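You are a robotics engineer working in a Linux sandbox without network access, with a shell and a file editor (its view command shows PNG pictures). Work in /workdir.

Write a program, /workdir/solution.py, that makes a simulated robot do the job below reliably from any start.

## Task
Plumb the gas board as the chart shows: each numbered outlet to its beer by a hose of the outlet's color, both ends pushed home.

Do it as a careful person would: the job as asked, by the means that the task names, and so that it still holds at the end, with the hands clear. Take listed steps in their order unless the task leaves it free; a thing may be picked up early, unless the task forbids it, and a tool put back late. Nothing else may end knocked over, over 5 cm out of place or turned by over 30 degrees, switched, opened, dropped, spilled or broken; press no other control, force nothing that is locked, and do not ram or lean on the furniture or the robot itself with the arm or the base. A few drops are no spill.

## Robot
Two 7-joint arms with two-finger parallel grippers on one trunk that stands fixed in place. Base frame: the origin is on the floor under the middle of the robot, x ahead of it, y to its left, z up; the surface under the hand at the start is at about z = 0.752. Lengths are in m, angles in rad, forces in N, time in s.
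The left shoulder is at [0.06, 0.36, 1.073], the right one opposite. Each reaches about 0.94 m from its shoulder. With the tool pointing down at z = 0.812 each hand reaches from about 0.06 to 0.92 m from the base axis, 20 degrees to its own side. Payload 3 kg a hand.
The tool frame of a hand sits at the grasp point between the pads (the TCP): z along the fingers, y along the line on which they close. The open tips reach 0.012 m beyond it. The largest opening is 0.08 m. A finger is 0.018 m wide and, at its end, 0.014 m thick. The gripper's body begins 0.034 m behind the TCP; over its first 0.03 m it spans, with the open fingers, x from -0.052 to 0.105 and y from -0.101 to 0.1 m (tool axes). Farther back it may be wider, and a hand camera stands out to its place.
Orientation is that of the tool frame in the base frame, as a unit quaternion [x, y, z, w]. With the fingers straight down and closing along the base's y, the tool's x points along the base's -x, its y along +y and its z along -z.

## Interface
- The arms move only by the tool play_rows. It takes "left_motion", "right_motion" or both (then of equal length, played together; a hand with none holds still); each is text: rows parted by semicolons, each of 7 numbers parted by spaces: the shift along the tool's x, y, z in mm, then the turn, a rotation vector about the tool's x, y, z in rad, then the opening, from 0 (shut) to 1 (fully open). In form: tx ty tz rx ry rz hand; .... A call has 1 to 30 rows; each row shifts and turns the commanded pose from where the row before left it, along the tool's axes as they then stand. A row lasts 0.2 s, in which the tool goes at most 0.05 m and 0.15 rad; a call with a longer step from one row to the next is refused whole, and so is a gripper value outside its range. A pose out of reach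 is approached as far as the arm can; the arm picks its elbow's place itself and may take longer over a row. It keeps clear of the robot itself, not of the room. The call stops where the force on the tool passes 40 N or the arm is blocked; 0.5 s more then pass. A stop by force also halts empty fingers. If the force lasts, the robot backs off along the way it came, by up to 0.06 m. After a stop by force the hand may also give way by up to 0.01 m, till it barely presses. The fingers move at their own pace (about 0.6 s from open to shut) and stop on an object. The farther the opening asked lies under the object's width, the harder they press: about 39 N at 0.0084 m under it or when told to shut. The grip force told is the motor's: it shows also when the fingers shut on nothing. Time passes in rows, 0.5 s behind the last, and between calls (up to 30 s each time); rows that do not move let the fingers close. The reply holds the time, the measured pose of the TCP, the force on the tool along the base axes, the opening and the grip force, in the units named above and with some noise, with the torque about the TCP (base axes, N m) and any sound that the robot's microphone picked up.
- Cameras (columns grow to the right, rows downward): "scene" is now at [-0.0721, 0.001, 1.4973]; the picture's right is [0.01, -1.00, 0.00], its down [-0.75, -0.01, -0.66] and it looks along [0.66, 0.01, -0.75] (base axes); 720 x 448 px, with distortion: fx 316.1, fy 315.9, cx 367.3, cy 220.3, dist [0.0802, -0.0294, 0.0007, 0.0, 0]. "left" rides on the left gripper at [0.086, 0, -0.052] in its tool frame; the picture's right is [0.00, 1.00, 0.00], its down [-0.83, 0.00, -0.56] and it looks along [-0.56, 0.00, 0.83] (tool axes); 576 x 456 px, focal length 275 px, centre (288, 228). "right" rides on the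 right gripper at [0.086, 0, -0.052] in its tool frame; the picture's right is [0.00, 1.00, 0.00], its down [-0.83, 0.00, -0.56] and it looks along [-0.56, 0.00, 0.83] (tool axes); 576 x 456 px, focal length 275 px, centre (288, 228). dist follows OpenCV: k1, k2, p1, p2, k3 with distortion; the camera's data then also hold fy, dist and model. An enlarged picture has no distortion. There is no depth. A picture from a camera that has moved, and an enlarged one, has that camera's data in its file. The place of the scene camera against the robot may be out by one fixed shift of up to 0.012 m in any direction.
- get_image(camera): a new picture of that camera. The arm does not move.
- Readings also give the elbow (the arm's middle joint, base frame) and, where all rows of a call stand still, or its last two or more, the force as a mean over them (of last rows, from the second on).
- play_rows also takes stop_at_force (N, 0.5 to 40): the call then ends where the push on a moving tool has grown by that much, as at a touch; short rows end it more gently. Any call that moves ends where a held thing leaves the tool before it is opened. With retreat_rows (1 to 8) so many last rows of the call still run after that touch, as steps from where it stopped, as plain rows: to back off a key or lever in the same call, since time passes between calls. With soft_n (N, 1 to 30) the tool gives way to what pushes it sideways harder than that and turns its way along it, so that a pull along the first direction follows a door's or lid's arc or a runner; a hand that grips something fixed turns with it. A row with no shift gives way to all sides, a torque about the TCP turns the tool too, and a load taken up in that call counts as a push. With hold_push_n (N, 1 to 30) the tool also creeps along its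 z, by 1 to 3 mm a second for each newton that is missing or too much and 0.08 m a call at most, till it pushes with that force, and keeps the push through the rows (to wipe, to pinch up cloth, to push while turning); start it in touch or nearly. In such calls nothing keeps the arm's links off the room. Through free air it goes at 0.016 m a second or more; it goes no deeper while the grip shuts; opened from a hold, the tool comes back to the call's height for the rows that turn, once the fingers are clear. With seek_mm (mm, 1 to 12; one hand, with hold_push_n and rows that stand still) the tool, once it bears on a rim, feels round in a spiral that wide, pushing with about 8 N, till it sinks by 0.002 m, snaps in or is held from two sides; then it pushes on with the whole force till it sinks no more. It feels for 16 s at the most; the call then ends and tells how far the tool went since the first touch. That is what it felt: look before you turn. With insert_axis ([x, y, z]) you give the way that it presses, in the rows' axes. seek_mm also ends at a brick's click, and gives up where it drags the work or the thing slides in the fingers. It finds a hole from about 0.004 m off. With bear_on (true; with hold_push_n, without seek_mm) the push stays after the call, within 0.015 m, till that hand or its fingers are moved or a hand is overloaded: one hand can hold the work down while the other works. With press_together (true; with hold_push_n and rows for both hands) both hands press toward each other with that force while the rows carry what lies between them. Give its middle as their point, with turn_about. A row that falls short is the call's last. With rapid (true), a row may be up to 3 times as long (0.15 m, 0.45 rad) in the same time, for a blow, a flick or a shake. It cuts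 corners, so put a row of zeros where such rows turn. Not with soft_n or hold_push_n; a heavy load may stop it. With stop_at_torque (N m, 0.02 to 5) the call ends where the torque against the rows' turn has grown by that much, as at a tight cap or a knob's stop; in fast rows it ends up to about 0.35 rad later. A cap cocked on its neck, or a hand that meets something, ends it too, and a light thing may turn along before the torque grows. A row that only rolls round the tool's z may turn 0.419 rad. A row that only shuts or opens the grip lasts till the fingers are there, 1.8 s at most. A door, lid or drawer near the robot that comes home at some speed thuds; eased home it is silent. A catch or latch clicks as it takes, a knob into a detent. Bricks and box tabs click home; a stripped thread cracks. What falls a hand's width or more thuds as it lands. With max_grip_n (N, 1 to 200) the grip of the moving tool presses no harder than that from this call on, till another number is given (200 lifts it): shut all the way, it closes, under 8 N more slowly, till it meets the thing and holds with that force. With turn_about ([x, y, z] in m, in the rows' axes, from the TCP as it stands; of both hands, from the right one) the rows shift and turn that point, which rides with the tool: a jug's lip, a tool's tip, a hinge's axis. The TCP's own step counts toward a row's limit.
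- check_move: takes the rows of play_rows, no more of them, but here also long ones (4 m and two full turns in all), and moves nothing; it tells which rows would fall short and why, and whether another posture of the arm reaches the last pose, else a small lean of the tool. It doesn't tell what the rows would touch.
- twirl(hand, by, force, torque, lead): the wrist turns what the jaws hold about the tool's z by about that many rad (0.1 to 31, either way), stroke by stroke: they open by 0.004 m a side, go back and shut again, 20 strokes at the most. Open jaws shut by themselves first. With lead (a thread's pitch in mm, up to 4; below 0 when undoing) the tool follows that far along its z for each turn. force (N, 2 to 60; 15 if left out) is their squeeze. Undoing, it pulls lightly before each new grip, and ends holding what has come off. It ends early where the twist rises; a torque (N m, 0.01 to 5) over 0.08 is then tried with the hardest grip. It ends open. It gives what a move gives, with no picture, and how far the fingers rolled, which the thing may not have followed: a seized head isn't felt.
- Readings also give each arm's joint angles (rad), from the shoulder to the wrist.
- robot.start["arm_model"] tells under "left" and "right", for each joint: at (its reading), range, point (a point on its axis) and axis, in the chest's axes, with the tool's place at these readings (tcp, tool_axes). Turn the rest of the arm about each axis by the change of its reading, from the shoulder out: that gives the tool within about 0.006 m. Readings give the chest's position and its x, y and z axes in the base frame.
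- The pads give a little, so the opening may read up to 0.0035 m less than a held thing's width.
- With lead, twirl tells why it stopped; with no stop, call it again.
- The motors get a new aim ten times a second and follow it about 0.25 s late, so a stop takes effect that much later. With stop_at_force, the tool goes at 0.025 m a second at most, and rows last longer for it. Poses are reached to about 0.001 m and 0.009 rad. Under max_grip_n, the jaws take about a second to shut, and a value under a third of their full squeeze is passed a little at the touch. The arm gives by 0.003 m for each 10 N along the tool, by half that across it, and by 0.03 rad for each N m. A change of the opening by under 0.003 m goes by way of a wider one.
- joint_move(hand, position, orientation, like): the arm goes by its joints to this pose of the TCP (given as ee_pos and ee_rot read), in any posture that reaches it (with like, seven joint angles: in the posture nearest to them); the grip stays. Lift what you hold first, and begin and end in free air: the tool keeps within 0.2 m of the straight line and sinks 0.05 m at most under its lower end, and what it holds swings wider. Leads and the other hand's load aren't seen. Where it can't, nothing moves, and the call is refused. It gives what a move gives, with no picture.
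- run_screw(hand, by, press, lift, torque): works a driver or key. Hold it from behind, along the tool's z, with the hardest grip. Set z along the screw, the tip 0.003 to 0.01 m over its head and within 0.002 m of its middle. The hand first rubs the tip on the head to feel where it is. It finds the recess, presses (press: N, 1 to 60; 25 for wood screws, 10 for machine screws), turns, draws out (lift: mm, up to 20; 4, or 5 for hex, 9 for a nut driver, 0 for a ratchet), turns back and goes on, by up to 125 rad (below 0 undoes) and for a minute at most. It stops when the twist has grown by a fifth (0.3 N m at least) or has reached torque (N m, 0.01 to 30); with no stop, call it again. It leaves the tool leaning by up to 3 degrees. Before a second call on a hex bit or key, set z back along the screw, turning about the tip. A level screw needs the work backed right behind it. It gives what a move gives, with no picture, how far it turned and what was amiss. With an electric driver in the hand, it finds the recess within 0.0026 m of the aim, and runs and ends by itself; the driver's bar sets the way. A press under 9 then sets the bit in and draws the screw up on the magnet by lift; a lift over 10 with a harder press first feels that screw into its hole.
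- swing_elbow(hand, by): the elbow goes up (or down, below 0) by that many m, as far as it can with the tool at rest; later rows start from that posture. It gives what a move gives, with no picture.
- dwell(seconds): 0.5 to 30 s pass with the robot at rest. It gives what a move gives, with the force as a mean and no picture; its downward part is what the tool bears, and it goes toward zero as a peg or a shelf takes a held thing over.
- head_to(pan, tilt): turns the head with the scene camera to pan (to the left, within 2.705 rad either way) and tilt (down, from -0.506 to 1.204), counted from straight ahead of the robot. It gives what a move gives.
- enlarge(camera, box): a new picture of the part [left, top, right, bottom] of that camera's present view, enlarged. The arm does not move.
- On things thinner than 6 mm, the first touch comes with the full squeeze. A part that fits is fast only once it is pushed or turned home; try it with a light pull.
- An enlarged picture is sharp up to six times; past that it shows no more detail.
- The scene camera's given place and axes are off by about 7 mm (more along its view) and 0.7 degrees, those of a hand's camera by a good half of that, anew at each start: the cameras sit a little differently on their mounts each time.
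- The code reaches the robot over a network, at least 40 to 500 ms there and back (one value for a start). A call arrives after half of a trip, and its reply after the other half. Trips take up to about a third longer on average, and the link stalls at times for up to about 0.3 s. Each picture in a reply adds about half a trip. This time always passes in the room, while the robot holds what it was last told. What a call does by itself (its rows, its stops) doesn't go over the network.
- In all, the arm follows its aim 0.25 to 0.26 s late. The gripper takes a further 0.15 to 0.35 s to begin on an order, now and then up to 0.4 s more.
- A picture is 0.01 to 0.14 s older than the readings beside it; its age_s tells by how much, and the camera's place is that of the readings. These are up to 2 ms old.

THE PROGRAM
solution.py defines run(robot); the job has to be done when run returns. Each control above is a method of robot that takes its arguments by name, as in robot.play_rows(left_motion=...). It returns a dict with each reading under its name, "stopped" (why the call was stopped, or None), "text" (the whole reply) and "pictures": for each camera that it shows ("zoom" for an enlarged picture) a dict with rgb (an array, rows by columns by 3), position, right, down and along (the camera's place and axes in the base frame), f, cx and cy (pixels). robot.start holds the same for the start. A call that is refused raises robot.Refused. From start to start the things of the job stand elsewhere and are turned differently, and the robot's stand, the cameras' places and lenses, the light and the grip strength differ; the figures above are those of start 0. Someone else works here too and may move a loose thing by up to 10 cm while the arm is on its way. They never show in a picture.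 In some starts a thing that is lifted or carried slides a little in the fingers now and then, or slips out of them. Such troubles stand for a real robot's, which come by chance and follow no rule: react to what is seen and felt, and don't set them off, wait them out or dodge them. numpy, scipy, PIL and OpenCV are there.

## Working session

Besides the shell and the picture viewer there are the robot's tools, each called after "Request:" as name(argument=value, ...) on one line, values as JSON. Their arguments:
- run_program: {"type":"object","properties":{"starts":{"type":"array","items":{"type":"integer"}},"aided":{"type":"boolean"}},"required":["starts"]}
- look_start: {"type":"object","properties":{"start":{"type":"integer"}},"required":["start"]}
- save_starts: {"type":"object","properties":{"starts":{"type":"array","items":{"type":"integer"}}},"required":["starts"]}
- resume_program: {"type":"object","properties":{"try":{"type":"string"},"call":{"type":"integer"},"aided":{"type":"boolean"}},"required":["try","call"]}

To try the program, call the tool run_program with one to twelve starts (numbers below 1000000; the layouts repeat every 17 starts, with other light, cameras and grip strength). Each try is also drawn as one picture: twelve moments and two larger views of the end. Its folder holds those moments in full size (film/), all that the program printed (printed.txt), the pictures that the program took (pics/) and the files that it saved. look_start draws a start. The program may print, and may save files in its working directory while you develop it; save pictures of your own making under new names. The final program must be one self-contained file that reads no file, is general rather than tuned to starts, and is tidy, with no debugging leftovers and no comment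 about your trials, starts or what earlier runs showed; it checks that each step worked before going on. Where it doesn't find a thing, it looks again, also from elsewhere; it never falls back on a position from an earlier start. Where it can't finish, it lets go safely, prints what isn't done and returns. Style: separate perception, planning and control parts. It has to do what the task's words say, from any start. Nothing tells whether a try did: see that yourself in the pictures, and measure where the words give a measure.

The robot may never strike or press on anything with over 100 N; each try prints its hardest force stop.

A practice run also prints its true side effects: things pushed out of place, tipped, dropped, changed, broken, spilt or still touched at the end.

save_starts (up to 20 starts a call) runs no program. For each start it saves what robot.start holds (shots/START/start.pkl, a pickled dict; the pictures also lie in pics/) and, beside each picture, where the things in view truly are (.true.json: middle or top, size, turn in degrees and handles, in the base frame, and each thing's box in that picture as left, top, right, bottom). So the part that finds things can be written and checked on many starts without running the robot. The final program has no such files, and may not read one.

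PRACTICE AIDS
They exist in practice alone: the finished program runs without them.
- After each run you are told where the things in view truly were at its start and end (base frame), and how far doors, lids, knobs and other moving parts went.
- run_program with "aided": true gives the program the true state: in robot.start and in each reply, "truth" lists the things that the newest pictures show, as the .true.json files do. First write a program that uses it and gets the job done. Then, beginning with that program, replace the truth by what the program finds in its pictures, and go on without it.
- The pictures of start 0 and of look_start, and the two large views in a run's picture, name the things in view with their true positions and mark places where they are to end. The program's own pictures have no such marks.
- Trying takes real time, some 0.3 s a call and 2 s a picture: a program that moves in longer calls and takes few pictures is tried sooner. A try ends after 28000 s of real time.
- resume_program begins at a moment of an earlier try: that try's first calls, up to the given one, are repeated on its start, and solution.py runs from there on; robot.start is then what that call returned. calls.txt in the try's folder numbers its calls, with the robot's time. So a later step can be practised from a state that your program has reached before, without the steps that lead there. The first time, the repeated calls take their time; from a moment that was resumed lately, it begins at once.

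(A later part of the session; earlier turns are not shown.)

```bash
cd /workdir; cat dev/p0_head.py dev/p1_dims.py dev/p2_view.py
```

```text
"""Plumb the gas board: join each numbered outlet to its beer with a hose of the outlet's colour.

One hand lifts a hose by a plug, the other takes the plug that hangs down, and each pushes its
plug home in the bar on its own side. The parts: geometry, the measures of the things,
perception, planning, control, and the job itself. Lengths are in m, angles in rad, forces in N,
all in the base frame unless said otherwise.
"""
import copy
import itertools
from dataclasses import dataclass, field

import cv2
import numpy as np
from scipy import ndimage
from scipy.optimize import least_squares, linear_sum_assignment
from scipy.spatial import cKDTree
from scipy.spatial.transform import Rotation

HANDS = ("left", "right")
ALONG, ACROSS, UP = np.eye(3)


class Setback(Exception):
    """A step didn't work."""


# ----------------------------------------------------------------------------------------------
# Geometry
# ----------------------------------------------------------------------------------------------

def unit(v):
    v = np.asarray(v, float)
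    return v / np.maximum(np.linalg.norm(v, axis=-1, keepdims=True), 1e-12)


def turn(rotvec):
    return Rotation.from_rotvec(rotvec).as_matrix()


def heading_of(v):
    return float(np.arctan2(v[1], v[0]))


@dataclass
class Pose:
    """A frame: origin p, axes in the columns of R."""
    p: np.ndarray
    R: np.ndarray

    def __matmul__(self, other):
        return Pose(self.p + self.R @ other.p, self.R @ other.R)

    def inverse(self):
        return Pose(-self.R.T @ self.p, self.R.T)

    def apply(self, points):
        return np.asarray(points, float) @ self.R.T + self.p

    def local(self, points):
        return (np.asarray(points, float) - self.p) @ self.R

    def shifted(self, by):
        return Pose(self.p + by, self.R)

    def nudged(self, shift=(0, 0, 0), rotvec=(0, 0, 0)):
        """This frame, shifted and turned along its own axes."""
        return self @ Pose(np.asarray(shift, float), turn(rotvec))


def frame_along(position, x, z):
    """The frame with this x axis, and its z axis as near to the given one as that allows."""
    z = unit(z - x * (z @ x))
    return Pose(position, np.column_stack([x, np.cross(z, x), z]))


def tool_down(position, heading, pitch=0.0, roll=0.0):
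    """Fingers down, the camera looking along the heading; pitch turns its view downward."""
    R = turn(UP * heading) @ np.diag([-1.0, 1.0, -1.0]) @ turn(ALONG * roll) @ turn(ACROSS * pitch)
    return Pose(np.asarray(position, float), R)


def turn_between(a, b):
    return Rotation.from_matrix(a.R.T @ b.R).as_rotvec()


def gap(a, b):
    """How far two poses are apart: shift and turn."""
    return np.linalg.norm(a.p - b.p), np.linalg.norm(turn_between(a, b))


def glide(tracks, stride=0.045, swing=0.14):
    """Row poses along tracks of equally many poses: straight legs, in step, easing in and out."""
    gaps = np.array([[gap(a, b) for a, b in zip(track, track[1:])] for track in tracks])
    lengths = np.maximum((gaps / [stride, swing]).max((0, 2)), 1e-6)
    ends = np.cumsum([0.0, *lengths])
    count = int(np.ceil(ends[-1])) + (2 if ends[-1] > 1 else 0)
    speeds = np.minimum(2, np.minimum(np.arange(1, count + 1), np.arange(count, 0, -1)))
    paths = [[] for _ in tracks]
    for s in np.cumsum(speeds) / speeds.sum() * ends[-1]:
        k = min(int(np.searchsorted(ends, s, "right")), len(lengths)) - 1
        t = (s - ends[k]) / lengths[k]
        for path, (a, b) in zip(paths, (track[k:k + 2] for track in tracks)):
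            path.append(Pose(a.p + t * (b.p - a.p), a.R @ turn(t * turn_between(a, b))))
    return paths


def corners(*spans):
    return np.array(list(itertools.product(*spans)), float)


# ----------------------------------------------------------------------------------------------
# Measures of the things
# ----------------------------------------------------------------------------------------------

# The board's frame lies on its plate, midway between the sockets: x along the bars, y toward the
# numbered one. Whatever differs between the bars is listed for OUTLETS, then for BEERS; the left
# hand serves the first and the right hand the second.
OUTLETS, BEERS = 0, 1
SIDE = (1.0, -1.0)
PLATE_Z = 0.752                      # about; where the search for the board begins
PLATE_THICKNESS = 0.012
BAR_TOP = 0.0465
SOCKET_X = 0.044 * (2.5 - np.arange(6))
SOCKET_Y, SOCKET_Z = 0.125, 0.030    # the mouths
SOCKET_DEPTH = 0.015
LABEL_Y = (0.1525, -0.158)
LABEL_HALF = ((0.017, 0.015), (0.0155, 0.025))
BOARD_PARTS = {"plate": ((-0.148, 0.148), (-0.2, 0.19), (-PLATE_THICKNESS, 0)),
               "outlet bar": ((-0.134, 0.134), (0.125, 0.175), (0, BAR_TOP)),
               "far gauge": ((0.051, 0.081), (0.175, 0.204), (0, BAR_TOP)),
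               "near gauge": ((-0.103, -0.073), (0.175, 0.204), (0, BAR_TOP)),
               "beer bar": ((-0.134, 0.134), (-0.185, -0.125), (0, BAR_TOP)),
               "barbs": ((-0.115, 0.115), (-0.204, -0.185), (0, 0.035))}

# The chart's frame lies in the middle of its foot: y to the left, z up along its face.
CHART_PANEL = ((0, 0.01), (-0.21, 0.21), (0, 0.30))
CHART_LEAN = np.radians(30)
ROW_Z = 0.231 - 0.04 * np.arange(6)
NUMBER_Y, NUMBER_HALF = 0.171, (0.023, 0.0165)
NAME_Y, NAME_HALF = -0.1055, (0.0885, 0.0165)
LINE_DROP = 0.0075                   # of the line from number to name, under the row's middle

# A plug's frame lies in the middle of its hexagonal body, x toward the tip, corners along y.
COLOURS = ("red", "blue")
BODY_HALF, BODY_RADIUS, BODY_FLAT = 0.012, 0.009, 0.0078
TIP_X, STEM_RADIUS = 0.027, 0.004
BOOT_RADIUS, TUBE_RADIUS = 0.0044, 0.003

# The hand, in the tool frame.
FINGER_HALF_WIDTH, FINGER_THICKNESS, FINGER_TIP = 0.009, 0.014, 0.012
PALM = ((-0.052, 0.105), (-0.101, 0.101), (-0.2, -0.034))
CAMERA = Pose(np.array([0.086, 0.0, -0.052]),
              np.array([[0.0, -0.827, -0.562], [1.0, 0.0, 0.0], [0.0, -0.562, 0.827]]))


# ----------------------------------------------------------------------------------------------
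# Perception: pictures
# ----------------------------------------------------------------------------------------------

class View:
    """A picture without distortion, and the pose of its camera (right, down, along)."""

    def __init__(self, picture, mount_error=None):
        self.rgb = picture["rgb"]
        axes = np.array([picture[k] for k in ("right", "down", "along")], float).T
        self.told = Pose(np.array(picture["position"], float),
                         Rotation.from_matrix(axes).as_matrix())
        self.pose = self.told if mount_error is None else self.told.nudged(*mount_error)
        self.f = picture["f"]
        self.centre = np.array([picture["cx"], picture["cy"]]) - 0.5

    def project(self, points, pose=None):
        q = (pose or self.pose).local(points)
        return self.centre + self.f * q[..., :2] / np.maximum(q[..., 2:], 1e-3)

    def sample(self, points, image=None):
        """The picture (or a map made from it) at a 2-d array of points in the room."""
        return values_at(self.rgb if image is None else image, self.project(points))

    def around(self, point, radius, step):
        """The part of the picture about a point, scaled so that a pixel there spans a step."""
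        part, size = copy.copy(self), int(2 * radius / step)
        part.f = self.pose.local(point)[2] / step
        scale = part.f / self.f
        shift = size / 2 - scale * self.project(point)
        part.centre = scale * self.centre + shift
        smooth = self.rgb if scale > 0.7 else cv2.blur(self.rgb, (int(0.5 / scale) * 2 + 1,) * 2)
        part.rgb = cv2.warpAffine(smooth, np.column_stack([scale * np.eye(2), shift]), (size, size),
                                  borderMode=cv2.BORDER_REPLICATE)
        return part

    def without(self, *things):
        """This view, with the things (each given by its corners) painted white."""
        rest = copy.copy(self)
        rest.rgb = np.array(self.rgb, order="C")
        for points in things:
            hull = cv2.convexHull(self.project(points).round().astype(np.int32))
            cv2.fillConvexPoly(rest.rgb, hull, (255, 255, 255))
        return rest


class Grid:
    """A level grid over the table: rows along x, columns along y."""

    def __init__(self, low, high, step):
        self.low, self.step = np.asarray(low, float)[:2], step
        self.axes = [np.arange(a, b, step) for a, b in zip(low[:2], high[:2])]

    def points(self, z):
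        x, y = np.meshgrid(*self.axes, indexing="ij")
        return np.stack([x, y, np.full_like(x, z)], -1)

    def place(self, cell):
        return self.low + self.step * np.asarray(cell, float)


def ramp(x, low, high):
    return np.clip((x - low) / (high - low), 0, 1).astype(np.float32)


def hose_colours(rgb):
    """How red and how blue each pixel is, from 0 to 1."""
    r, g, b = np.moveaxis(rgb.astype(np.float32), -1, 0) + 8
    return {"red": ramp((r - g) / r, 0.40, 0.60) * ramp((g - b) / (abs(r - b) + 1), 0.40, 0.25),
            "blue": ramp((b - r) / b, 0.25, 0.50)}


def values_at(image, pixels):
    pixels = pixels.astype(np.float32)
    return cv2.remap(image, pixels[..., 0], pixels[..., 1], cv2.INTER_LINEAR)


def climb(score, mean, scatter, counts):
    """Raise a score by rounds of random tries, each drawn from the best of the round before."""
    random = np.random.default_rng(0)
    for count in counts:
        tried = mean + random.standard_normal((count, len(mean))) @ scatter.T
        gains = tried[np.argsort(-score(tried))[:20]] - mean
        mean = mean + gains.mean(0)
        scatter = np.linalg.cholesky(gains.T @ gains / len(gains) + 0.1 * scatter @ scatter.T)
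    return mean, scatter


def box_mean(image, step, x, y, half_x, half_y):
    """At each cell of a grid's image, the mean over a box whose middle lies x, y from the cell."""
    size = [2 * round(half / step - 0.5) + 1 for half in (half_y, half_x)]
    return np.roll(cv2.blur(image, size), (-round(x / step), -round(y / step)), (0, 1))


# ----------------------------------------------------------------------------------------------
# Perception: the board, and the cameras' true places
# ----------------------------------------------------------------------------------------------

def label_strength(rgb, bar):
    """High on a bar's labels (coloured for outlets, white for beers) and low around them."""
    c = rgb.astype(np.float32) + 10
    if bar == BEERS:
        return np.sqrt(c.min(-1) / 255)
    yellow = np.clip(np.minimum(c[..., 0], c[..., 1]) - c[..., 2], 0, None)
    return (abs(c[..., 0] - c[..., 2]) - yellow) / c.max(-1)


def label_borders(strength, step, bar, band):
    """For a label about each cell, the fall in strength across each of its four borders."""
    hx, hy = LABEL_HALF[bar]
    borders = []
    for sx, sy in ((1, 0), (-1, 0), (0, 1), (0, -1)):
        size = (band if sx else hx - 0.003, band if sy else hy - 0.003)
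        inner, outer = (box_mean(strength, step, sx * (hx + d), sy * (hy + d), *size)
                        for d in (-band, band))
        borders.append(inner - outer)
    return borders


def find_board(view):
    """The board's rough frame by its two rows of labels, or None."""
    grid = Grid((-0.45, -0.7), (0.45, 0.7), 0.003)
    best, board = 0.2, None
    for heading in np.radians(np.arange(-40, 41, 2.5)):
        frame = Pose(np.array([0.7, 0.0, PLATE_Z]), turn(UP * heading))
        top, score = view.sample(frame.apply(grid.points(BAR_TOP))), 0
        for bar in (OUTLETS, BEERS):
            borders = label_borders(label_strength(top, bar), grid.step, bar, 0.003)
            label = np.mean(borders, 0) + np.minimum(borders[0], borders[1])
            label = np.sqrt(np.clip(cv2.dilate(label, np.ones((3, 3))), 0, 0.3))
            for x in SOCKET_X:
                offset = (-round(x / grid.step), -round(LABEL_Y[bar] / grid.step))
                score = score + np.roll(label, offset, (0, 1)) / 12
        score = cv2.blur(score, (3, 3))
        cell = np.unravel_index(score.argmax(), score.shape)
        if score[cell] > best:
            best, board = score[cell], frame.nudged([*grid.place(cell), 0])
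    return board


def peak(values):
    """Where a row of values is highest, to a fraction of a step; None if at either end."""
    k = int(np.argmax(values))
    if k in (0, len(values) - 1):
        return None
    before, top, after = values[k - 1:k + 2]
    return k + (before - after) / min(2 * (before + after - 2 * top), -1e-9)


def label_marks(view, board, reach):
    """The labels whose four borders show, as (middle in the board's frame, pixel)."""
    marks, step, near = [], 0.0005, 5
    for bar, (hx, hy) in enumerate(LABEL_HALF):
        rim = np.array([hx, hy]) + reach + 0.008
        grid = Grid([SOCKET_X[-1], LABEL_Y[bar]] - rim, [SOCKET_X[0], LABEL_Y[bar]] + rim, step)
        strength = label_strength(view.sample(board.apply(grid.points(BAR_TOP))), bar)
        borders = label_borders(strength, step, bar, 0.001)
        whole, n = np.sum(borders, 0), int(reach / step)
        cells = np.round(([[x, LABEL_Y[bar]] for x in SOCKET_X] - grid.low) / step).astype(int)
        row = sum(whole[i - n:i + n + 1, j - n:j + n + 1] for i, j in cells)
        cells += np.array(np.unravel_index(row.argmax(), row.shape)) - n
        for x, (i, j) in zip(SOCKET_X, cells):
            across = [b[i - near:i + near + 1, j] for b in borders[:2]]
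            across += [b[i, j - near:j + near + 1] for b in borders[2:]]
            peaks = [peak(values) for values in across]
            if None in peaks or min(values.max() for values in across) < 0.04:
                continue
            peaks = np.reshape(peaks, (2, 2)) - near
            if np.ptp(peaks, axis=1).max() * step < 0.002:
                seen = np.append(grid.place((i, j) + peaks.mean(1)), BAR_TOP)
                marks.append(([x, LABEL_Y[bar], BAR_TOP], view.project(board.apply(seen))))
    return marks


def calibrate(views, rough):
    """Fit the board's frame and each camera's mount error to the labels in all views.

    rough holds the board as each camera has it. Returns the frame, the errors, and for each
    camera how many marks agree with the fit.
    """
    cameras = list(views)
    spread = np.array([[0.01] * 3 + [0.012] * 3 if camera == "scene" else [0.004] * 3 + [0.007] * 3
                       for camera in cameras])

    def unpack(x):
        return Pose(x[:3], turn(UP * x[3])), dict(zip(cameras, x[4:].reshape(-1, 2, 3)))

    def misses(x, found):
        frame, errors = unpack(x)
        return [view.project(frame.apply(points), view.told.nudged(*errors[camera])) - pixels
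                for camera, view, points, pixels in found]

    def residuals(x, found):
        priors = np.append(x[4:] / spread.ravel(), (x[2] - PLATE_Z) / 0.0005)
        return np.concatenate([miss.ravel() for miss in misses(x, found)] + [0.25 * priors])

    x = np.concatenate([rough["left"].p, [heading_of(rough["left"].R[:, 0])], np.zeros(spread.size)])
    for reach, loss, scale in ((0.02, "soft_l1", 2.0), (0.008, "cauchy", 0.7), (0.002, "cauchy", 0.4)):
        found = []
        for camera in cameras:
            for view in views[camera]:
                view.pose = view.told.nudged(*unpack(x)[1][camera])
                marks = label_marks(view, rough[camera], reach)
                if marks:
                    found.append((camera, view, *map(np.array, zip(*marks))))
        x = least_squares(residuals, x, args=(found,), loss=loss, f_scale=scale, x_scale=1e-3).x
        rough = dict.fromkeys(cameras, unpack(x)[0])
    agreeing = dict.fromkeys(cameras, 0)
    for (camera, *_), miss in zip(found, misses(x, found)):
        agreeing[camera] += int((np.linalg.norm(miss, axis=1) < 1.0).sum())
    return *unpack(x), agreeing
```

```bash
cd /workdir; cat dev/p3_chart.py dev/p4_plug.py dev/p4_q_hose.py
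```

```text
# ----------------------------------------------------------------------------------------------
# Perception: the chart
# ----------------------------------------------------------------------------------------------

@dataclass
class Line:
    """One row of the chart: the socket at either bar, and the colour of the hose."""
    number: int
    sockets: tuple
    colour: str
    seated: set = field(default_factory=set)     # the bars at which its plug is home


def find_chart(view, board):
    """The chart's frame by its coloured boxes and lines, or None."""
    left, right = NUMBER_Y + NUMBER_HALF[0], NUMBER_Y - NUMBER_HALF[0]
    end = NAME_Y + NAME_HALF[0]
    along = np.linspace(end + 0.005, right - 0.015, 4)
    inked = [(left - 0.005, 0), (right + 0.005, 0)] + [(y, -LINE_DROP) for y in along]
    blank = [(left + 0.005, 0), (right - 0.008, 0.005), (end - 0.006, -LINE_DROP)]
    blank += [(y, -0.02) for y in (NUMBER_Y, along[1], along[2])]
    spots = np.array([[0, y, row + z] for y, z in inked + blank for row in ROW_Z])
    signs = np.repeat([1, -1], len(spots) // 2) / (len(spots) // 2)
    ink = cv2.blur(label_strength(view.rgb, OUTLETS), (5, 5))

    def frames(tries):
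        feet = board.apply(np.insert(tries[:, :2], 2, -PLATE_THICKNESS, axis=1))
        return feet, board.R @ turn(np.outer(tries[:, 2], UP)) @ turn(np.outer(tries[:, 3], ACROSS))

    def score(tries):
        feet, axes = frames(tries)
        return view.sample(spots @ axes.transpose(0, 2, 1) + feet[:, None], ink) @ signs

    tries = np.array(list(itertools.product(np.arange(0.14, 0.42, 0.008), np.arange(-0.2, 0.2, 0.008),
                                            np.radians(np.arange(-30, 31, 3)), [CHART_LEAN])))
    best = tries[np.concatenate([score(part) for part in np.array_split(tries, 10)]).argmax()]
    best = climb(score, best, np.diag([0.005, 0.005, 0.03, 0.02]), (200,) * 8)[0][None]
    return Pose(*(part[0] for part in frames(best))) if score(best)[0] > 0.2 else None


def patch(view, middle, right, up, half):
    """An upright picture of a flat rectangle in the room."""
    across, down = np.meshgrid(*(np.arange(-h, h, 0.0004) for h in half))
    return view.sample(middle + across[..., None] * right - down[..., None] * up)


def lettering(rgb, dark):
    """The print on a patch, cut to its extent and brought to one size and contrast."""
    grey = rgb.min(-1).astype(np.float32) * (-1 if dark else 1)
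    ink = ramp(grey, *np.percentile(grey, (35, 97)) + [0, 1])
    rows, columns = (np.flatnonzero((ink > 0.6).sum(axis) > 2) for axis in (1, 0))
    if min(len(rows), len(columns)) < 4:
        return np.zeros((24, 96), np.float32)
    ink = ink[rows[0]:rows[-1] + 1, columns[0]:columns[-1] + 1]
    return ndimage.gaussian_filter(cv2.resize(ink, (96, 24), interpolation=cv2.INTER_AREA), (1, 1.2))


def likeness(a, b):
    """How well two prints agree, strip by strip, so that other letter widths do no harm."""
    def strip(image, first):
        part = image[:, first:first + 16].ravel()
        return unit(part - part.mean())

    return np.mean([max(strip(a, first) @ strip(b, other)
                        for other in range(max(first - 5, 0), min(first + 5, 80) + 1))
                    for first in range(0, 81, 8)])


def pair_up(ours, theirs):
    """For each of our prints the index of its like among theirs; None if that's in doubt."""
    table = np.array([[likeness(a, b) for b in theirs] for a in ours])
    rows, match = linear_sum_assignment(-table)
    own = table[rows, match]
    swap_loss = own[:, None] + own - table[:, match] - table[:, match].T + np.eye(len(own))
    return match if swap_loss.min() > 0.1 and own.mean() > 0.5 else None


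def read_chart(chart_view, chart, board_view, board):
    """The chart's lines, by matching its numbers and names with the labels; None if unreadable."""
    def printed(y, half):
        return [patch(chart_view, chart.apply([0, y, z]), -chart.R[:, 1], chart.R[:, 2],
                      np.array(half) - 0.003) for z in ROW_Z]

    def labelled(bar):
        return [patch(board_view, board.apply([x, LABEL_Y[bar], BAR_TOP]), -board.R[:, 1], board.R[:, 0],
                      np.array(LABEL_HALF[bar][::-1]) - 0.002) for x in SOCKET_X]

    numbers, outlets = printed(NUMBER_Y, NUMBER_HALF), labelled(OUTLETS)
    matches = [pair_up(*([lettering(rgb, dark) for rgb in group] for group in groups))
               for groups, dark in (((numbers, outlets), False),
                                    ((printed(NAME_Y, NAME_HALF), labelled(BEERS)), True))]
    if any(match is None for match in matches):
        return None
    reds = [rgb[..., 0].mean() > rgb[..., 2].mean() for rgb in outlets]
    return [Line(row + 1, (outlet, beer), "red" if reds[outlet] else "blue")
            for row, (outlet, beer) in enumerate(zip(*matches))]


# ----------------------------------------------------------------------------------------------
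# Perception: plugs
# ----------------------------------------------------------------------------------------------

HEX_CORNERS, HEX_FACES = (turn(np.outer(np.radians(np.arange(first, 360, 60)), ALONG))[:, :, 1]
                          for first in (0, 30))


@dataclass
class Plug:
    pose: Pose
    colour: str
    score: float


def part_maps(rgb, colour):
    """How much each pixel looks like hose of this colour, like a plug's body and like brass."""
    r, g, b = np.moveaxis(rgb.astype(np.float32), -1, 0) + 10
    top = np.maximum(r, b)
    body = ramp(abs(r - b) / top, 0.42, 0.22) * ramp(top, 170, 100)
    body = np.maximum(body, ramp(top, 45, 28))
    brass = ramp((g - b) / g, 0.35, 0.65) * ramp(g / r, 0.62, 0.72) * ramp(r, 32, 55)
    return np.dstack([hose_colours(rgb)[colour], body, brass])


def soften(image):
    return cv2.blur(cv2.blur(image, (3, 3)), (3, 3))


def edge_map(rgb):
    """The colour gradient's tensor (xx, xy, yy), with dark parts weighted up."""
    dy, dx = np.gradient(soften(4 * np.sqrt(rgb.astype(np.float32) + 4)), axis=(0, 1))
    return np.dstack([np.einsum("ijk,ijk->ij", a, b) for a, b in ((dx, dx), (dx, dy), (dy, dy))])


class PlugSights:
    """Many poses of a plug as one view sees them. Vectors are in each plug's own frame."""

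    def __init__(self, view, centres, axes):
        self.view, self.centres, self.axes = view, centres, axes
        self.sight = unit(np.einsum("nji,nj->ni", axes, view.pose.p - centres))
        self.toward = unit(self.sight * [0, 1, 1])
        self.side = np.cross(ALONG, self.toward)
        self.ahead = np.cross(self.sight, self.side)
        # The nearest points where the body is seen to meet the boot and the stem.
        surface = BODY_FLAT / (self.toward @ HEX_FACES.T).max(1, keepdims=True)
        from_front = self.sight[:, :1] > 0
        self.heel = np.where(from_front, surface, BOOT_RADIUS) * self.toward - BODY_HALF * ALONG
        self.neck = np.where(from_front, STEM_RADIUS, surface) * self.toward + BODY_HALF * ALONG

    def pixels(self, points):
        return self.view.project(points @ self.axes.transpose(0, 2, 1) + self.centres[:, None])

    def edges(self):
        """The plug's edges (pose, edge, end, xyz) and how plainly each shows."""
        shown = ramp(self.sight @ HEX_FACES.T, 0.02, 0.15)
        front, back = (ramp(sign * self.sight[:, :1], 0.05, 0.2) for sign in (1, -1))
        ring, half = BODY_RADIUS * HEX_CORNERS, BODY_HALF * ALONG
        rim = np.stack([ring, np.roll(ring, -1, 0)], 1)
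        body = np.concatenate([np.stack([ring - half, ring + half], 1), rim + half, rim - half])
        weights = [a + b - 1.4 * a * b for a, b in
                   ((shown, np.roll(shown, 1, 1)), (shown, front), (shown, back))]
        shoulder = (TIP_X - 0.002) * ALONG
        end = TIP_X * ALONG + 0.0026 * self.sight[:, :1] * -self.toward
        base = half + np.clip(-self.sight[:, :1], 0, 1) * 0.01 * ALONG
        stem = [(end - 0.0015 * self.side, end + 0.0015 * self.side)]
        stem += [(base + out, shoulder + out) for out in STEM_RADIUS * np.array([self.side, -self.side])]
        stem = np.moveaxis(np.array(stem), 2, 0)
        return (np.concatenate([np.broadcast_to(body, (len(stem), *body.shape)), stem], 1),
                np.concatenate(weights + [np.tile([4.0, 1.5, 1.5], (len(stem), 1))], 1))

    def edge_score(self, edge_image):
        edges, weights = self.edges()
        ends = self.pixels(edges.reshape(len(edges), -1, 3)).reshape(len(edges), -1, 2, 2)
        way = ends[:, :, 1] - ends[:, :, 0]
        tx, ty = np.moveaxis(unit(way), -1, 0)
        contrast = 0
        for t in (0.17, 0.5, 0.83):
            xx, xy, yy = np.moveaxis(values_at(edge_image, ends[:, :, 0] + t * way), -1, 0)
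            across = np.sqrt(abs(xx * ty * ty - 2 * xy * tx * ty + yy * tx * tx))
            along = np.sqrt(abs(xx + yy - across ** 2))
            contrast = contrast + (across - along) / (across + along + 2.5) / 3
        weights = weights * np.linalg.norm(way, axis=-1)
        return (contrast * weights).sum(1) / weights.sum(1)

    def spots(self, maps, origins, aheads, sides):
        """The three part maps, averaged over spots at these offsets from the origins."""
        points = [origin + a * self.ahead + s * self.side
                  for origin in origins for a in aheads for s in sides]
        return values_at(maps, self.pixels(np.stack(points, 1))).mean(1).T

    def part_score(self, maps):
        """Near 1 where boot, body and stem each show their colour, and nothing beside them does."""
        middle = [self.heel * (1 - t) + self.neck * t for t in (0.15, 0.5, 0.85)]
        boot = self.spots(maps, [self.heel], (-0.002, -0.005), (-0.0015, 0.0015))[0]
        hose, body, _ = self.spots(maps, middle, (0,), (-0.004, 0, 0.004))
        stem = self.spots(maps, [self.neck], (0.003, 0.008), (-0.002, 0.002))
        found = np.array([boot, body - hose, stem[2] - stem[0] - stem[1]])
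        beside = (self.spots(maps, middle[1:2], (-0.005, 0.005), (-0.0125, 0.0125))[1]
                  + self.spots(maps, [self.heel], (-0.005,), (-0.008, 0.008))[0])
        return 0.2 * (found.sum(0) + found[:2].min(0) + 1 - beside)

    def junction_score(self, maps, step):
        """How sharply the body's colour gives way to the boot's and to the stem's."""
        def rise(origin, way):
            outer, inner = (self.spots(maps, [origin], (sign * way,), (-0.0012, 0.0012)) for sign in (1, -1))
            return outer - inner

        return (rise(self.heel, -2 * step)[0] + rise(self.neck, 2 * step)[2]) / 2


def fit_plug(views, colour, start, spread, steps=(0.0008, 0.0004)):
    """The plug's pose near a start that best matches the views, searched from coarse to fine.

    The rows of spread are the shifts (base axes) and turns (the plug's own) to be tried.
    """
    mean, scatter = np.zeros(len(spread)), np.eye(len(spread))

    def poses(amounts):
        change = amounts @ spread
        return start.p + change[:, :3], start.R @ turn(change[:, 3:])

    def scores(amounts):
        for part, maps, edge_image in parts:
            sights = PlugSights(part, *poses(amounts))
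            yield (sights.edge_score(edge_image) + 0.5 * sights.part_score(maps)
                   + 0.2 * sights.junction_score(maps, step))

    def merit(amounts):
        return sum(scores(amounts)) / len(views) - 0.002 * (amounts ** 2).sum(1)

    counts = (900, 400, 300, 200, 200, 200, 200)
    for step in steps:
        reach = 0.036 + 2 * np.linalg.norm(scatter.T @ spread[:, :3])
        parts = [view.around(poses(mean[None])[0][0], reach, step) for view in views]
        parts = [(part, soften(part_maps(part.rgb, colour)), edge_map(part.rgb)) for part in parts]
        mean, scatter = climb(merit, mean, scatter, counts)
        counts = (200,) * 8
    centres, axes = poses(mean[None])
    return Plug(Pose(centres[0], axes[0]), colour, float(min(scores(mean[None]))[0]))


def spread_of(shifts, roll, pitch, yaw):
    """For fit_plug: these shifts, and turns of about these sizes."""
    rows = [[*shift, 0, 0, 0] for shift in shifts] + list(np.diag([0, 0, 0, roll, pitch, yaw]))
    return np.array([row for row in rows if np.any(row)], float)


def guess_plugs(view, plane, grid, colour, most):
    """Rough poses, best first, of plugs that seem to lie in a plane's grid."""
    maps = cv2.blur(part_maps(view.rgb, colour), (3, 3))
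    points = plane.apply(grid.points(0.0))
    hose, body, _ = np.moveaxis(view.sample(points, maps), -1, 0)
    boots = points[(hose > 0.4) & (ndimage.maximum_filter(body, int(0.016 / grid.step)) > 0.5)]
    if not len(boots):
        return []
    axes = plane.R @ turn(np.outer(np.radians(np.arange(0, 360, 12)), UP))
    centres = boots + 0.017 * axes[:, None, :, 0]
    scores = np.array([PlugSights(view, row, np.tile(R, (len(row), 1, 1))).part_score(maps)
                       for row, R in zip(centres, axes)])
    guesses = []
    while len(guesses) < most and scores.max() > 0.45:
        k, n = np.unravel_index(scores.argmax(), scores.shape)
        guesses.append(Pose(centres[k, n], axes[k]))
        scores[:, np.linalg.norm(boots - boots[n], axis=1) < 0.009] = 0
        scores[np.linalg.norm(centres - centres[k, n], axis=2) < 0.009] = 0
    return guesses


# ----------------------------------------------------------------------------------------------
# Perception: hoses that lie, hang, are held or are plugged in
# ----------------------------------------------------------------------------------------------

PLUG_SEEN = 0.68                     # the least score of a plug in plain view


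@dataclass
class Spot:
    """A place where a lying hose may be taken; the pose's x runs along it."""
    pose: Pose
    colour: str
    on_plug: bool
    uncovered: bool                  # the hose shows unbroken from one plug to the other
    from_end: float = 0.0


def straight_stretches(points):
    """Poses along the thin, straight parts of a level cloud of points."""
    tree, poses = cKDTree(points), []
    for seed in points[::6]:
        near = points[tree.query_ball_point(seed, 0.012)]
        middle = near.mean(0)
        if len(near) > 20 and all(np.linalg.norm(middle - pose.p) > 0.008 for pose in poses):
            spreads, ways = np.linalg.eigh(np.cov(near[:, :2].T))
            if spreads[0] < 0.003 ** 2 and spreads[1] > 0.0055 ** 2:
                poses.append(Pose(middle, turn(UP * heading_of(ways[:, 1]))))
    return poses


def survey(view, floor, low, high):
    """The spots on hoses that lie on a part of a level floor, and points on all that lies there."""
    spots, litter = [], [np.zeros((0, 3))]
    grid = Grid(low, high, 0.0015)
    points = floor.apply(grid.points(TUBE_RADIUS))
    lying = spread_of(np.eye(3)[:2] * 0.003, 0.1, 0, 0.2)
    outline = np.vstack([corners((-0.008, 0, 0.008), (-0.007, 0.007), (0,)),
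                         corners((0.018, TIP_X), (0,), (0,))])
    for colour, strength in hose_colours(view.sample(points)).items():
        guesses = guess_plugs(view, floor.shifted(UP * BODY_FLAT), Grid(low, high, 0.002), colour, 10)
        plugs = [fit_plug([view], colour, guess, lying, (0.0007,)) for guess in guesses]
        plugs = [plug for plug in plugs if plug.score > 0.55]
        litter += [plug.pose.apply(outline) for plug in plugs]
        pieces, count = ndimage.label(ndimage.binary_dilation(strength > 0.4), np.ones((3, 3)))
        for piece in (points[(pieces == k + 1) & (strength > 0.4)] for k in range(count)):
            if len(piece) < 25:
                continue
            litter.append(piece)
            ends = [plug for plug in plugs
                    if np.linalg.norm(piece - plug.pose.apply([-0.02, 0, 0]), axis=1).min() < 0.012]
            spots += [Spot(plug.pose, colour, True, len(ends) == 2)
                      for plug in ends if plug.score > PLUG_SEEN]
            if len(piece) > (100 if ends else 400):
                spots += [Spot(pose, colour, False, len(ends) == 2,
                               min([0.15] + [np.linalg.norm(pose.p - plug.pose.p) for plug in ends]))
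                          for pose in straight_stretches(piece)]
    return spots, np.vstack(litter)


def fit_tube(views, colour, start):
    """A stretch of hose near a start as the views show it, or None."""
    depths = [cv2.distanceTransform((hose_colours(view.rgb)[colour] > 0.4).astype(np.uint8), cv2.DIST_L2, 3)
              * view.pose.local(start.p)[2] / (view.f * TUBE_RADIUS) for view in views]
    x = np.linspace(-0.01, 0.01, 5)

    def score(tries):
        side, up, yaw = tries.T[..., None]
        points = start.apply(np.stack(np.broadcast_arrays(x, side + yaw * x, up), -1))
        inside = [np.minimum(view.sample(points, depth), 1.3).mean(1) for view, depth in zip(views, depths)]
        return np.mean(inside, 0) - (up[:, 0] / 0.03) ** 2

    best = climb(score, np.zeros(3), np.diag([0.004, 0.003, 0.15]), (300,) * 6)[0]
    return start.nudged([0, *best[:2]], UP * best[2]) if score(best[None])[0] > 0.6 else None


def refit_spot(views, spot):
    """A spot's pose by close views, or None if the hose isn't there."""
    if not spot.on_plug:
        return fit_tube(views, spot.colour, spot.pose)
    plug = fit_plug(views, spot.colour, spot.pose, spread_of(np.eye(3) * 0.003, 0.3, 0.1, 0.1))
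    return plug.pose if plug.score > PLUG_SEEN else None


def hanging_plugs(views, colour, near, approach):
    """The plugs that hang about a point, seen from two places on the way of an approach."""
    plugs = []
    for depth in (0, -0.05, 0.05):
        plane = frame_along(near + depth * approach, UP, -approach)
        for guess in guess_plugs(views[-1], plane, Grid((-0.1, -0.13), (0.12, 0.13), 0.002), colour, 3):
            ray = unit(guess.p - views[-1].pose.p)
            if guess.R[2, 0] > -0.3 or any(
                    np.linalg.norm(np.cross(ray, plug.pose.p - guess.p)) < 0.008 for plug in plugs):
                continue
            plug = fit_plug(views[-1:], colour, guess,
                            spread_of([ray * 0.02, *np.eye(3) * 0.002], 0.4, 0.3, 0.15), (0.0008,))
            plug = fit_plug(views, colour, plug.pose,
                            spread_of([ray * 0.01, *np.eye(3) * 0.001], 0.4, 0.15, 0.1))
            if plug.score > 0.6:
                plugs.append(plug)
    return plugs


def centred(held):
    """A plug's pose in the tool frame as the jaws leave it: midway between them and along them."""
    flat = np.array([1.0, 0.0, 1.0])
    return frame_along(held.p * flat, unit(held.R[:, 0] * flat), -UP)


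def held_plug(view, tool, colour, expected):
    """The pose of the plug between the fingers, in the tool frame; None if none shows there."""
    best = None
    for reach in (1, 2.5):
        spread = spread_of(np.diag([0.002 * reach, 0.0003, 0.002 * reach]) @ tool.R.T, 0.4, 0.08 * reach, 0.01)
        plug = fit_plug([view], colour, tool @ expected, spread, (0.0006, 0.0002))
        best = plug if best is None or plug.score > best.score else best
        if best.score > 0.75:
            break
    return centred(tool.inverse() @ best.pose) if best.score > 0.52 else None
```

```bash
cd /workdir; cat dev/p5_arm.py dev/p6_plan.py dev/p7_ctl.py
```

```text
# ----------------------------------------------------------------------------------------------
# Planning: the arms' postures
# ----------------------------------------------------------------------------------------------

class Arm:
    """One arm's kinematics, for many postures (rows of joint angles) at once."""

    def __init__(self, start, hand):
        model = start["arm_model"][hand]
        chest = Pose(np.array(start["chest position"]), np.array(start["chest axes"]).T)
        self.side = SIDE[HANDS.index(hand)]
        self.known = np.array(model["at"])
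        self.low, self.high = np.array(model["range"]).T
        self.points, self.axes = chest.apply(model["point"]), unit(model["axis"]) @ chest.R.T
        self.tool = chest @ Pose(np.array(model["tcp"]), np.array(model["tool_axes"]).T)

    def place(self, q):
        """The joints' places, the tool's places and axes, and the Jacobians."""
        turns = turn(((q - self.known)[..., None] * self.axes).reshape(-1, 3)).reshape(-1, 7, 3, 3)
        p, R = np.zeros((len(q), 3)), np.tile(np.eye(3), (len(q), 1, 1))
        joints, axes = np.zeros((2, len(q), 7, 3))
        for k, (point, axis) in enumerate(zip(self.points, self.axes)):
            joints[:, k], axes[:, k] = p + R @ point, R @ axis
            R = R @ turns[:, k]
            p = joints[:, k] - R @ point
        p = p + R @ self.tool.p
        jacobians = np.concatenate([np.cross(axes, p[:, None] - joints), axes], 2).transpose(0, 2, 1)
        return joints, p, R @ self.tool.R, jacobians

    def steer(self, q, goal, steps):
        """Move toward a pose by the least joint motion, as the arm does; also how far off it stays."""
        for _ in range(steps):
            _, p, R, J = self.place(q)
            miss = np.hstack([goal.p - p, Rotation.from_matrix(goal.R @ R.transpose(0, 2, 1)).as_rotvec()])
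            Jt = J.transpose(0, 2, 1)
            change = (Jt @ np.linalg.solve(J @ Jt + 1e-4 * np.eye(6), miss[..., None]))[..., 0]
            change /= np.maximum(1, abs(change).max(1, keepdims=True) / 0.4)
            q = np.clip(q + change, self.low, self.high)
        return q, np.linalg.norm(miss * [1, 1, 1, 0.2, 0.2, 0.2], axis=1)

    def ease(self, q):
        """About 1 for a free posture; 0 at a joint's end, a singularity, or with a link astray."""
        joints, _, _, J = self.place(q)
        elbow, wrist = joints[:, 3], joints[:, 4]
        return np.min([np.minimum(q - self.low, self.high - q).min(1) / 0.4,
                       (np.linalg.svd(J, compute_uv=False)[:, -1] - 0.02) / 0.08,
                       (elbow[:, 2] - 1.05) / 0.1, (wrist[:, 2] - 0.89) / 0.05,
                       (self.side * elbow[:, 1] - 0.12) / 0.1, (elbow[:, 0] + 0.15) / 0.1], 0)

    def follow(self, q, poses):
        """The least ease on the way through the poses from each posture, and where each ends."""
        least = self.ease(q)
        for pose in glide([poses])[0]:
            q, miss = self.steer(q, pose, 3)
            least = np.minimum(least, np.where(miss < 0.003, self.ease(q), -1))
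        return least, q

    def best_posture(self, poses, now):
        """The posture at the first pose from which the rest goes easiest, and that ease."""
        seeds = np.random.default_rng(0).uniform([-1, -1, -1, 1, -2, 0.3, self.low[6]],
                                                 [1.5, 1, 1, 2.6, 2, 2, self.high[6]], (48, 7))
        q, miss = self.steer(np.vstack([now, seeds]), poses[0], 25)
        q = q[(miss < 0.001) & (self.ease(q) > 0)]
        if not len(q):
            return now, -1.0
        least = self.follow(q, poses)[0]
        best = np.argmax(np.minimum(least, 1) - 0.04 * np.linalg.norm(q - now, axis=1))
        return q[best], least[best]


# ----------------------------------------------------------------------------------------------
# Planning: grasps and ways
# ----------------------------------------------------------------------------------------------

PARKED = {hand: tool_down([0.36, side * 0.55, 1.05], 0) for hand, side in zip(HANDS, SIDE)}
PARKED_POSTURE = (-0.2, -0.63, -0.3, 2.7, -0.2, 1.06, -0.37)     # the elbow is out of the head's view
IDEAL_HOLD = frame_along(ALONG * 0.002, ALONG, -UP)              # the plug in the tool frame


def other(hand):
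    return HANDS[1 - HANDS.index(hand)]


def side_of(hand):
    return SIDE[HANDS.index(hand)]


def looking_at(target, distance, heading, pitch=0.0, roll=0.0):
    """The tool pose from which the hand camera has the target in the middle of its picture."""
    tool = tool_down(np.zeros(3), heading, pitch, roll)
    return tool.shifted(target - (tool @ CAMERA).apply(UP * distance))


def fit_for_pushing(held):
    """Whether a plug so held (in the tool frame) can be pushed home with the hand clear."""
    return (held is not None and -0.0035 < held.p[0] < 0.009 and -0.008 < held.p[2] < 0.0135
            and np.radians(-10) < np.arcsin(held.R[2, 0]) < np.radians(30))


@dataclass
class Grasp:
    spot: Spot
    hand: str
    heading: float                   # of the tool against the spot
    pitch: float

    @property
    def opening(self):
        return 0.030 if self.spot.on_plug else 0.018

    def tool(self, place):
        """The tool's pose for the spot at this place: the tips just clear of what it lies on."""
        tips = FINGER_TIP * np.cos(self.pitch) + FINGER_HALF_WIDTH * abs(np.sin(self.pitch))
        rise = tips + (0.0015 - BODY_FLAT if self.spot.on_plug else 0.0003 - TUBE_RADIUS)
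        return frame_along(place.p, place.R[:, 0], UP) @ tool_down([-0.002, 0, rise], self.heading, self.pitch)


class Planner:
    """Chooses the hands' poses, given the board, the chart and the arms."""

    def __init__(self, arms, board, chart):
        self.arms, self.board, self.chart = arms, board, chart
        self.table = board.shifted(-UP * PLATE_THICKNESS)
        self.fixtures = [(board, box) for box in BOARD_PARTS.values()] + [(chart, CHART_PANEL)]

    def clearance(self, tool, opening):
        """The least distance between the hand and the fixtures; none or less where they meet."""
        (x0, x1), (y0, y1), (z0, z1) = PALM
        points = [corners(np.linspace(x0, x1, 17), np.linspace(y0, y1, 21), (z1, z1 - 0.03, z1 - 0.08, z0))]
        for z, flare in ((FINGER_TIP - 0.002, 0), (0, 0), (-0.012, 0.002), (-0.024, 0.01)):
            half = opening / 2 + FINGER_THICKNESS + flare
            points.append(corners((-FINGER_HALF_WIDTH, FINGER_HALF_WIDTH), np.linspace(-half, half, 7), (z,)))
        points = tool.apply(np.vstack(points))
        return min(np.linalg.norm(local - np.clip(local, *np.transpose(box)), axis=1).min()
                   for local, box in ((frame.local(points), box) for frame, box in self.fixtures))

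    @staticmethod
    def finger_room(grasp, litter):
        """The least distance between the fingers' footprints and whatever else lies there."""
        x, y, _ = abs(grasp.spot.pose.local(litter) + [0.002, 0, 0]).T
        beside = np.hypot(np.maximum(x - FINGER_HALF_WIDTH, 0),
                          np.maximum(y - grasp.opening / 2 - FINGER_THICKNESS, 0))
        own = y < (0.011 if grasp.spot.on_plug else 0.006 + 0.2 * x)
        return beside[~own].min(initial=0.02)

    def picking_way(self, grasp):
        """High above, two places to look from, the grasp, and up till the hose hangs free."""
        tool = grasp.tool(grasp.spot.pose)
        high = Pose(np.array([min(tool.p[0], 0.68), tool.p[1], self.table.p[2] + 0.35]), tool.R)
        aside = tool.R[:, 1] * np.copysign(0.07, tool.R[:, 1] @ (self.board.p - 0.3 * ALONG - tool.p))
        return [high, tool.shifted(UP * 0.11 + aside), tool.shifted(UP * 0.045), tool,
                tool.shifted(UP * 0.1), high]

    def choose_grasp(self, spots, litter, postures, failed):
        """The best grasp with room and in reach: uncovered hoses first, and plugs before tubes."""
        def merit(grasp):
            spot = grasp.spot
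            tried = sum(np.linalg.norm(spot.pose.p - place) < 0.02 for place in failed)
            return (2 * spot.uncovered + 1.5 * spot.on_plug - 2 * tried - 8 * spot.from_end - spot.pose.p[0]
                    + 100 * min(self.finger_room(grasp, litter), 0.008) - 0.5 * abs(grasp.pitch - 0.2))

        grasps = [Grasp(spot, HANDS[int(self.board.local(spot.pose.p)[1] < 0)], heading, pitch)
                  for spot in spots for heading in ((np.pi,) if spot.on_plug else (0, np.pi))
                  for pitch in (0.2, 0.0, 0.38)]
        grasps = [grasp for grasp in grasps if self.finger_room(grasp, litter) > 0.002
                  and (grasp.spot.on_plug or grasp.spot.from_end > 0.035)]
        for grasp in sorted(grasps, key=merit, reverse=True):
            way = self.picking_way(grasp)
            if (all(self.clearance(pose, grasp.opening) > 0.002 for pose in way[1:4])
                    and self.arms[grasp.hand].best_posture(way, postures[grasp.hand])[1] > 0.25):
                return grasp
        return None

    def showing(self, hand, held):
        """Where a hand holds the hose up for the other, and about where the free plug then hangs."""
        top = self.board.nudged([-0.08, side_of(hand) * 0.05, 0.44], UP * np.pi)
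        if held is None:
            return top @ IDEAL_HOLD.inverse(), top.p - UP * 0.18
        return top @ held.inverse(), top.apply([-0.068, 0, -0.185])

    def approach(self, hand):
        """The direction in which a hand comes up to a hanging plug."""
        return -side_of(hand) * self.board.R[:, 1]

    def facing_way(self, hand, near):
        """Above and aside of a hanging plug, two places to look from, and at the plug."""
        way = self.approach(hand)
        tool = frame_along(near, -UP, way)
        return [tool_down(near - 0.26 * way + 0.06 * UP, heading_of(way), -0.8),
                *(tool.shifted(-0.16 * way + x * self.board.R[:, 0]) for x in (-0.045, 0.045)), tool]

    def mouth(self, bar, socket):
        """The frame of a plug whose tip is at a socket's mouth."""
        return self.board.nudged([SOCKET_X[socket], SIDE[bar] * (SOCKET_Y - TIP_X), SOCKET_Z],
                                 UP * SIDE[bar] * np.pi / 2)

    def entry(self, hand, line, held):
        """The mouth's frame for a hand's plug, rolled toward the robot as far as room and reach ask."""
        bar = HANDS.index(hand)
        mouth = self.mouth(bar, line.sockets[bar])

        def merit(roll):
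            tool = mouth.nudged(rotvec=-ALONG * SIDE[bar] * roll) @ held.inverse()
            way = [tool.shifted(UP * 0.15), tool]
            ease = self.arms[hand].best_posture(way, np.array(PARKED_POSTURE))[1]
            return min(self.clearance(tool, 0.02) / 0.008, ease / 0.7, 1) - 0.3 * roll

        return mouth.nudged(rotvec=-ALONG * SIDE[bar] * max((0, 0.09, 0.17, 0.25), key=merit))

    @staticmethod
    def hovering(entry):
        """The frames of a plug well above, and just above, its place in front of the mouth."""
        return [entry.nudged(-ALONG * 0.012).shifted(UP * height) for height in (0.185, 0.06, 0.025)]

    def waiting(self, hand, first_entry):
        """The frames of the second plug while the first comes down: across from it, leaning off."""
        frame = Pose(first_entry.p, self.board.R).nudged([0, side_of(hand) * 0.2, 0], UP * side_of(hand) * np.pi / 2)
        return [frame.shifted(UP * height).nudged(rotvec=ACROSS * 0.44) for height in (0.185, 0.12, 0.105)]


# ----------------------------------------------------------------------------------------------
# Control: arms, grippers and cameras
# ----------------------------------------------------------------------------------------------

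def as_rows(poses, opening):
    """The rows that lead from the first pose through the others."""
    rows = [[*(1000 * a.local(b.p)), *turn_between(a, b), opening / 0.08] for a, b in zip(poses, poses[1:])]
    return ";".join(" ".join(f"{v:.5f}" for v in row) for row in rows)


class Body:
    """The arms and cameras. Every move starts from the measured pose, so errors don't add up."""

    def __init__(self, robot):
        self.robot = robot
        self.reading = robot.start
        self.arms = {hand: Arm(robot.start, hand) for hand in HANDS}
        self.grip = {hand: 0.08 for hand in HANDS}
        self.mount_error = {}
        self.overview = None

    def call(self, control, **arguments):
        try:
            return getattr(self.robot, control)(**arguments)
        except self.robot.Refused as refusal:
            raise Setback(f"the robot refused {control}: {refusal}") from refusal

    def pose(self, hand):
        return Pose(np.array(self.reading[hand + "_ee_pos"], float),
                    Rotation.from_quat(self.reading[hand + "_ee_rot"]).as_matrix())

    def posture(self, hand):
        return np.array(self.reading[hand + "_joint angles"], float)

    def opening(self, hand):
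        return self.reading[hand + "_opening"]

    def force(self, hand):
        return np.array(self.reading.get(hand + "_mean force", self.reading[hand + "_contact_force"]))

    def look(self, camera, box=None):
        if box is None:
            picture = self.call("get_image", camera=camera)["pictures"][camera]
        else:
            picture = self.call("enlarge", camera=camera, box=[int(v) for v in box])["pictures"]["zoom"]
        return View(picture, self.mount_error.get(camera))

    def turn_head(self, pan, tilt):
        self.reading = self.call("head_to", pan=pan, tilt=tilt)
        self.overview = self.look("scene")

    def look_closely(self, points):
        """The scene camera's picture, enlarged to hold the points."""
        pixels = np.clip(self.overview.project(points), 0, self.overview.rgb.shape[1::-1])
        return self.look("scene", [*pixels.min(0), *pixels.max(0)])

    def play(self, paths, **options):
        """Run row poses, the first being where each hand is. True if all got to their last."""
        for first in range(0, max(map(len, paths.values())) - 1, 30):
            rows = {hand + "_motion": as_rows(path[first:first + 31], self.grip[hand])
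                    for hand, path in paths.items()}
            self.reading = self.call("play_rows", **rows, **options)
            if self.reading["stopped"] or "out of reach" in self.reading["text"]:
                return False
        return True

    def try_move(self, goals, rest=0, stride=0.045, **options):
        """Take each hand through its list of poses, then rest for so many rows."""
        paths = glide([[self.pose(hand), *poses] for hand, poses in goals.items()], stride)
        return self.play({hand: [self.pose(hand), *path, *path[-1:] * rest]
                          for hand, path in zip(goals, paths)}, **options)

    def move(self, goals, **options):
        if not self.try_move(goals, **options):
            raise Setback(f"a move of the {' and '.join(goals)} hand was cut short")

    def settle(self, hand, goal):
        """Go to a pose near by, to a fraction of a millimetre."""
        for _ in range(3):
            self.move({hand: [goal]})
            shift, angle = gap(self.pose(hand), goal)
            if shift < 0.0006 and angle < 0.015:
                break

    def step(self, hand, shift, **options):
        return self.try_move({hand: [self.pose(hand).shifted(shift)]}, **options)

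    def hold_still(self, hand, rows=1, **options):
        self.play({hand: [self.pose(hand)] * (rows + 1)}, **options)

    def set_grip(self, hand, opening):
        self.grip[hand] = opening
        self.hold_still(hand)

    def swing(self, hand, goal, posture):
        """Go to a pose by the joints, through free air."""
        self.reading = self.call("joint_move", hand=hand, position=goal.p.tolist(),
                                 orientation=Rotation.from_matrix(goal.R).as_quat().tolist(),
                                 like=[float(q) for q in posture])
        if self.reading["stopped"]:
            raise Setback(f"a swing of the {hand} arm was cut short")

    def set_out(self, hand, way):
        """Go to the first pose of a way, in a posture from which the rest of it is easy."""
        arm, now = self.arms[hand], self.posture(hand)
        posture, ease = arm.best_posture(way, now)
        if arm.follow(now[None], [self.pose(hand), *way])[0][0] > min(ease - 0.1, 0.7):
            self.move({hand: way[:1]})
        else:
            self.swing(hand, way[0], posture)

    def park(self, hand):
        pose = self.pose(hand)
        if pose.p[2] < 1.0:
            self.try_move({hand: [pose.shifted([min(0, 0.7 - pose.p[0]), 0, 1.03 - pose.p[2]])]})
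        if gap(pose, PARKED[hand])[0] > 0.02 or abs(self.posture(hand) - PARKED_POSTURE).max() > 0.4:
            try:
                self.swing(hand, PARKED[hand], PARKED_POSTURE)
            except Setback:
                self.move({hand: [PARKED[hand]]})

    def relax(self, hand):
        """Give way until the hand bears next to nothing."""
        for _ in range(3):
            self.hold_still(hand, 2)
            if np.linalg.norm(self.force(hand)) < 3:
                break
            self.step(hand, self.force(hand) / 3500)

    def push_home(self, hand, axis, travel):
        """Push the held plug along an axis till it latches. True if it then stands a light pull."""
        self.step(hand, axis * (travel + 0.006), stride=0.002, stop_at_force=16)
        if "snap" not in str(self.reading.get("heard")):
            self.hold_still(hand, 2, hold_push_n=25, seek_mm=4,
                            insert_axis=(axis @ self.pose(hand).R).tolist())
        self.relax(hand)
        before, bearing = self.pose(hand).p, self.force(hand)
        self.step(hand, -axis * 0.003, rest=3)
        fast = (before - self.pose(hand).p) @ axis < 0.0015 and (self.force(hand) - bearing) @ axis > 3
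        self.step(hand, axis * 0.003)
        return fast
```

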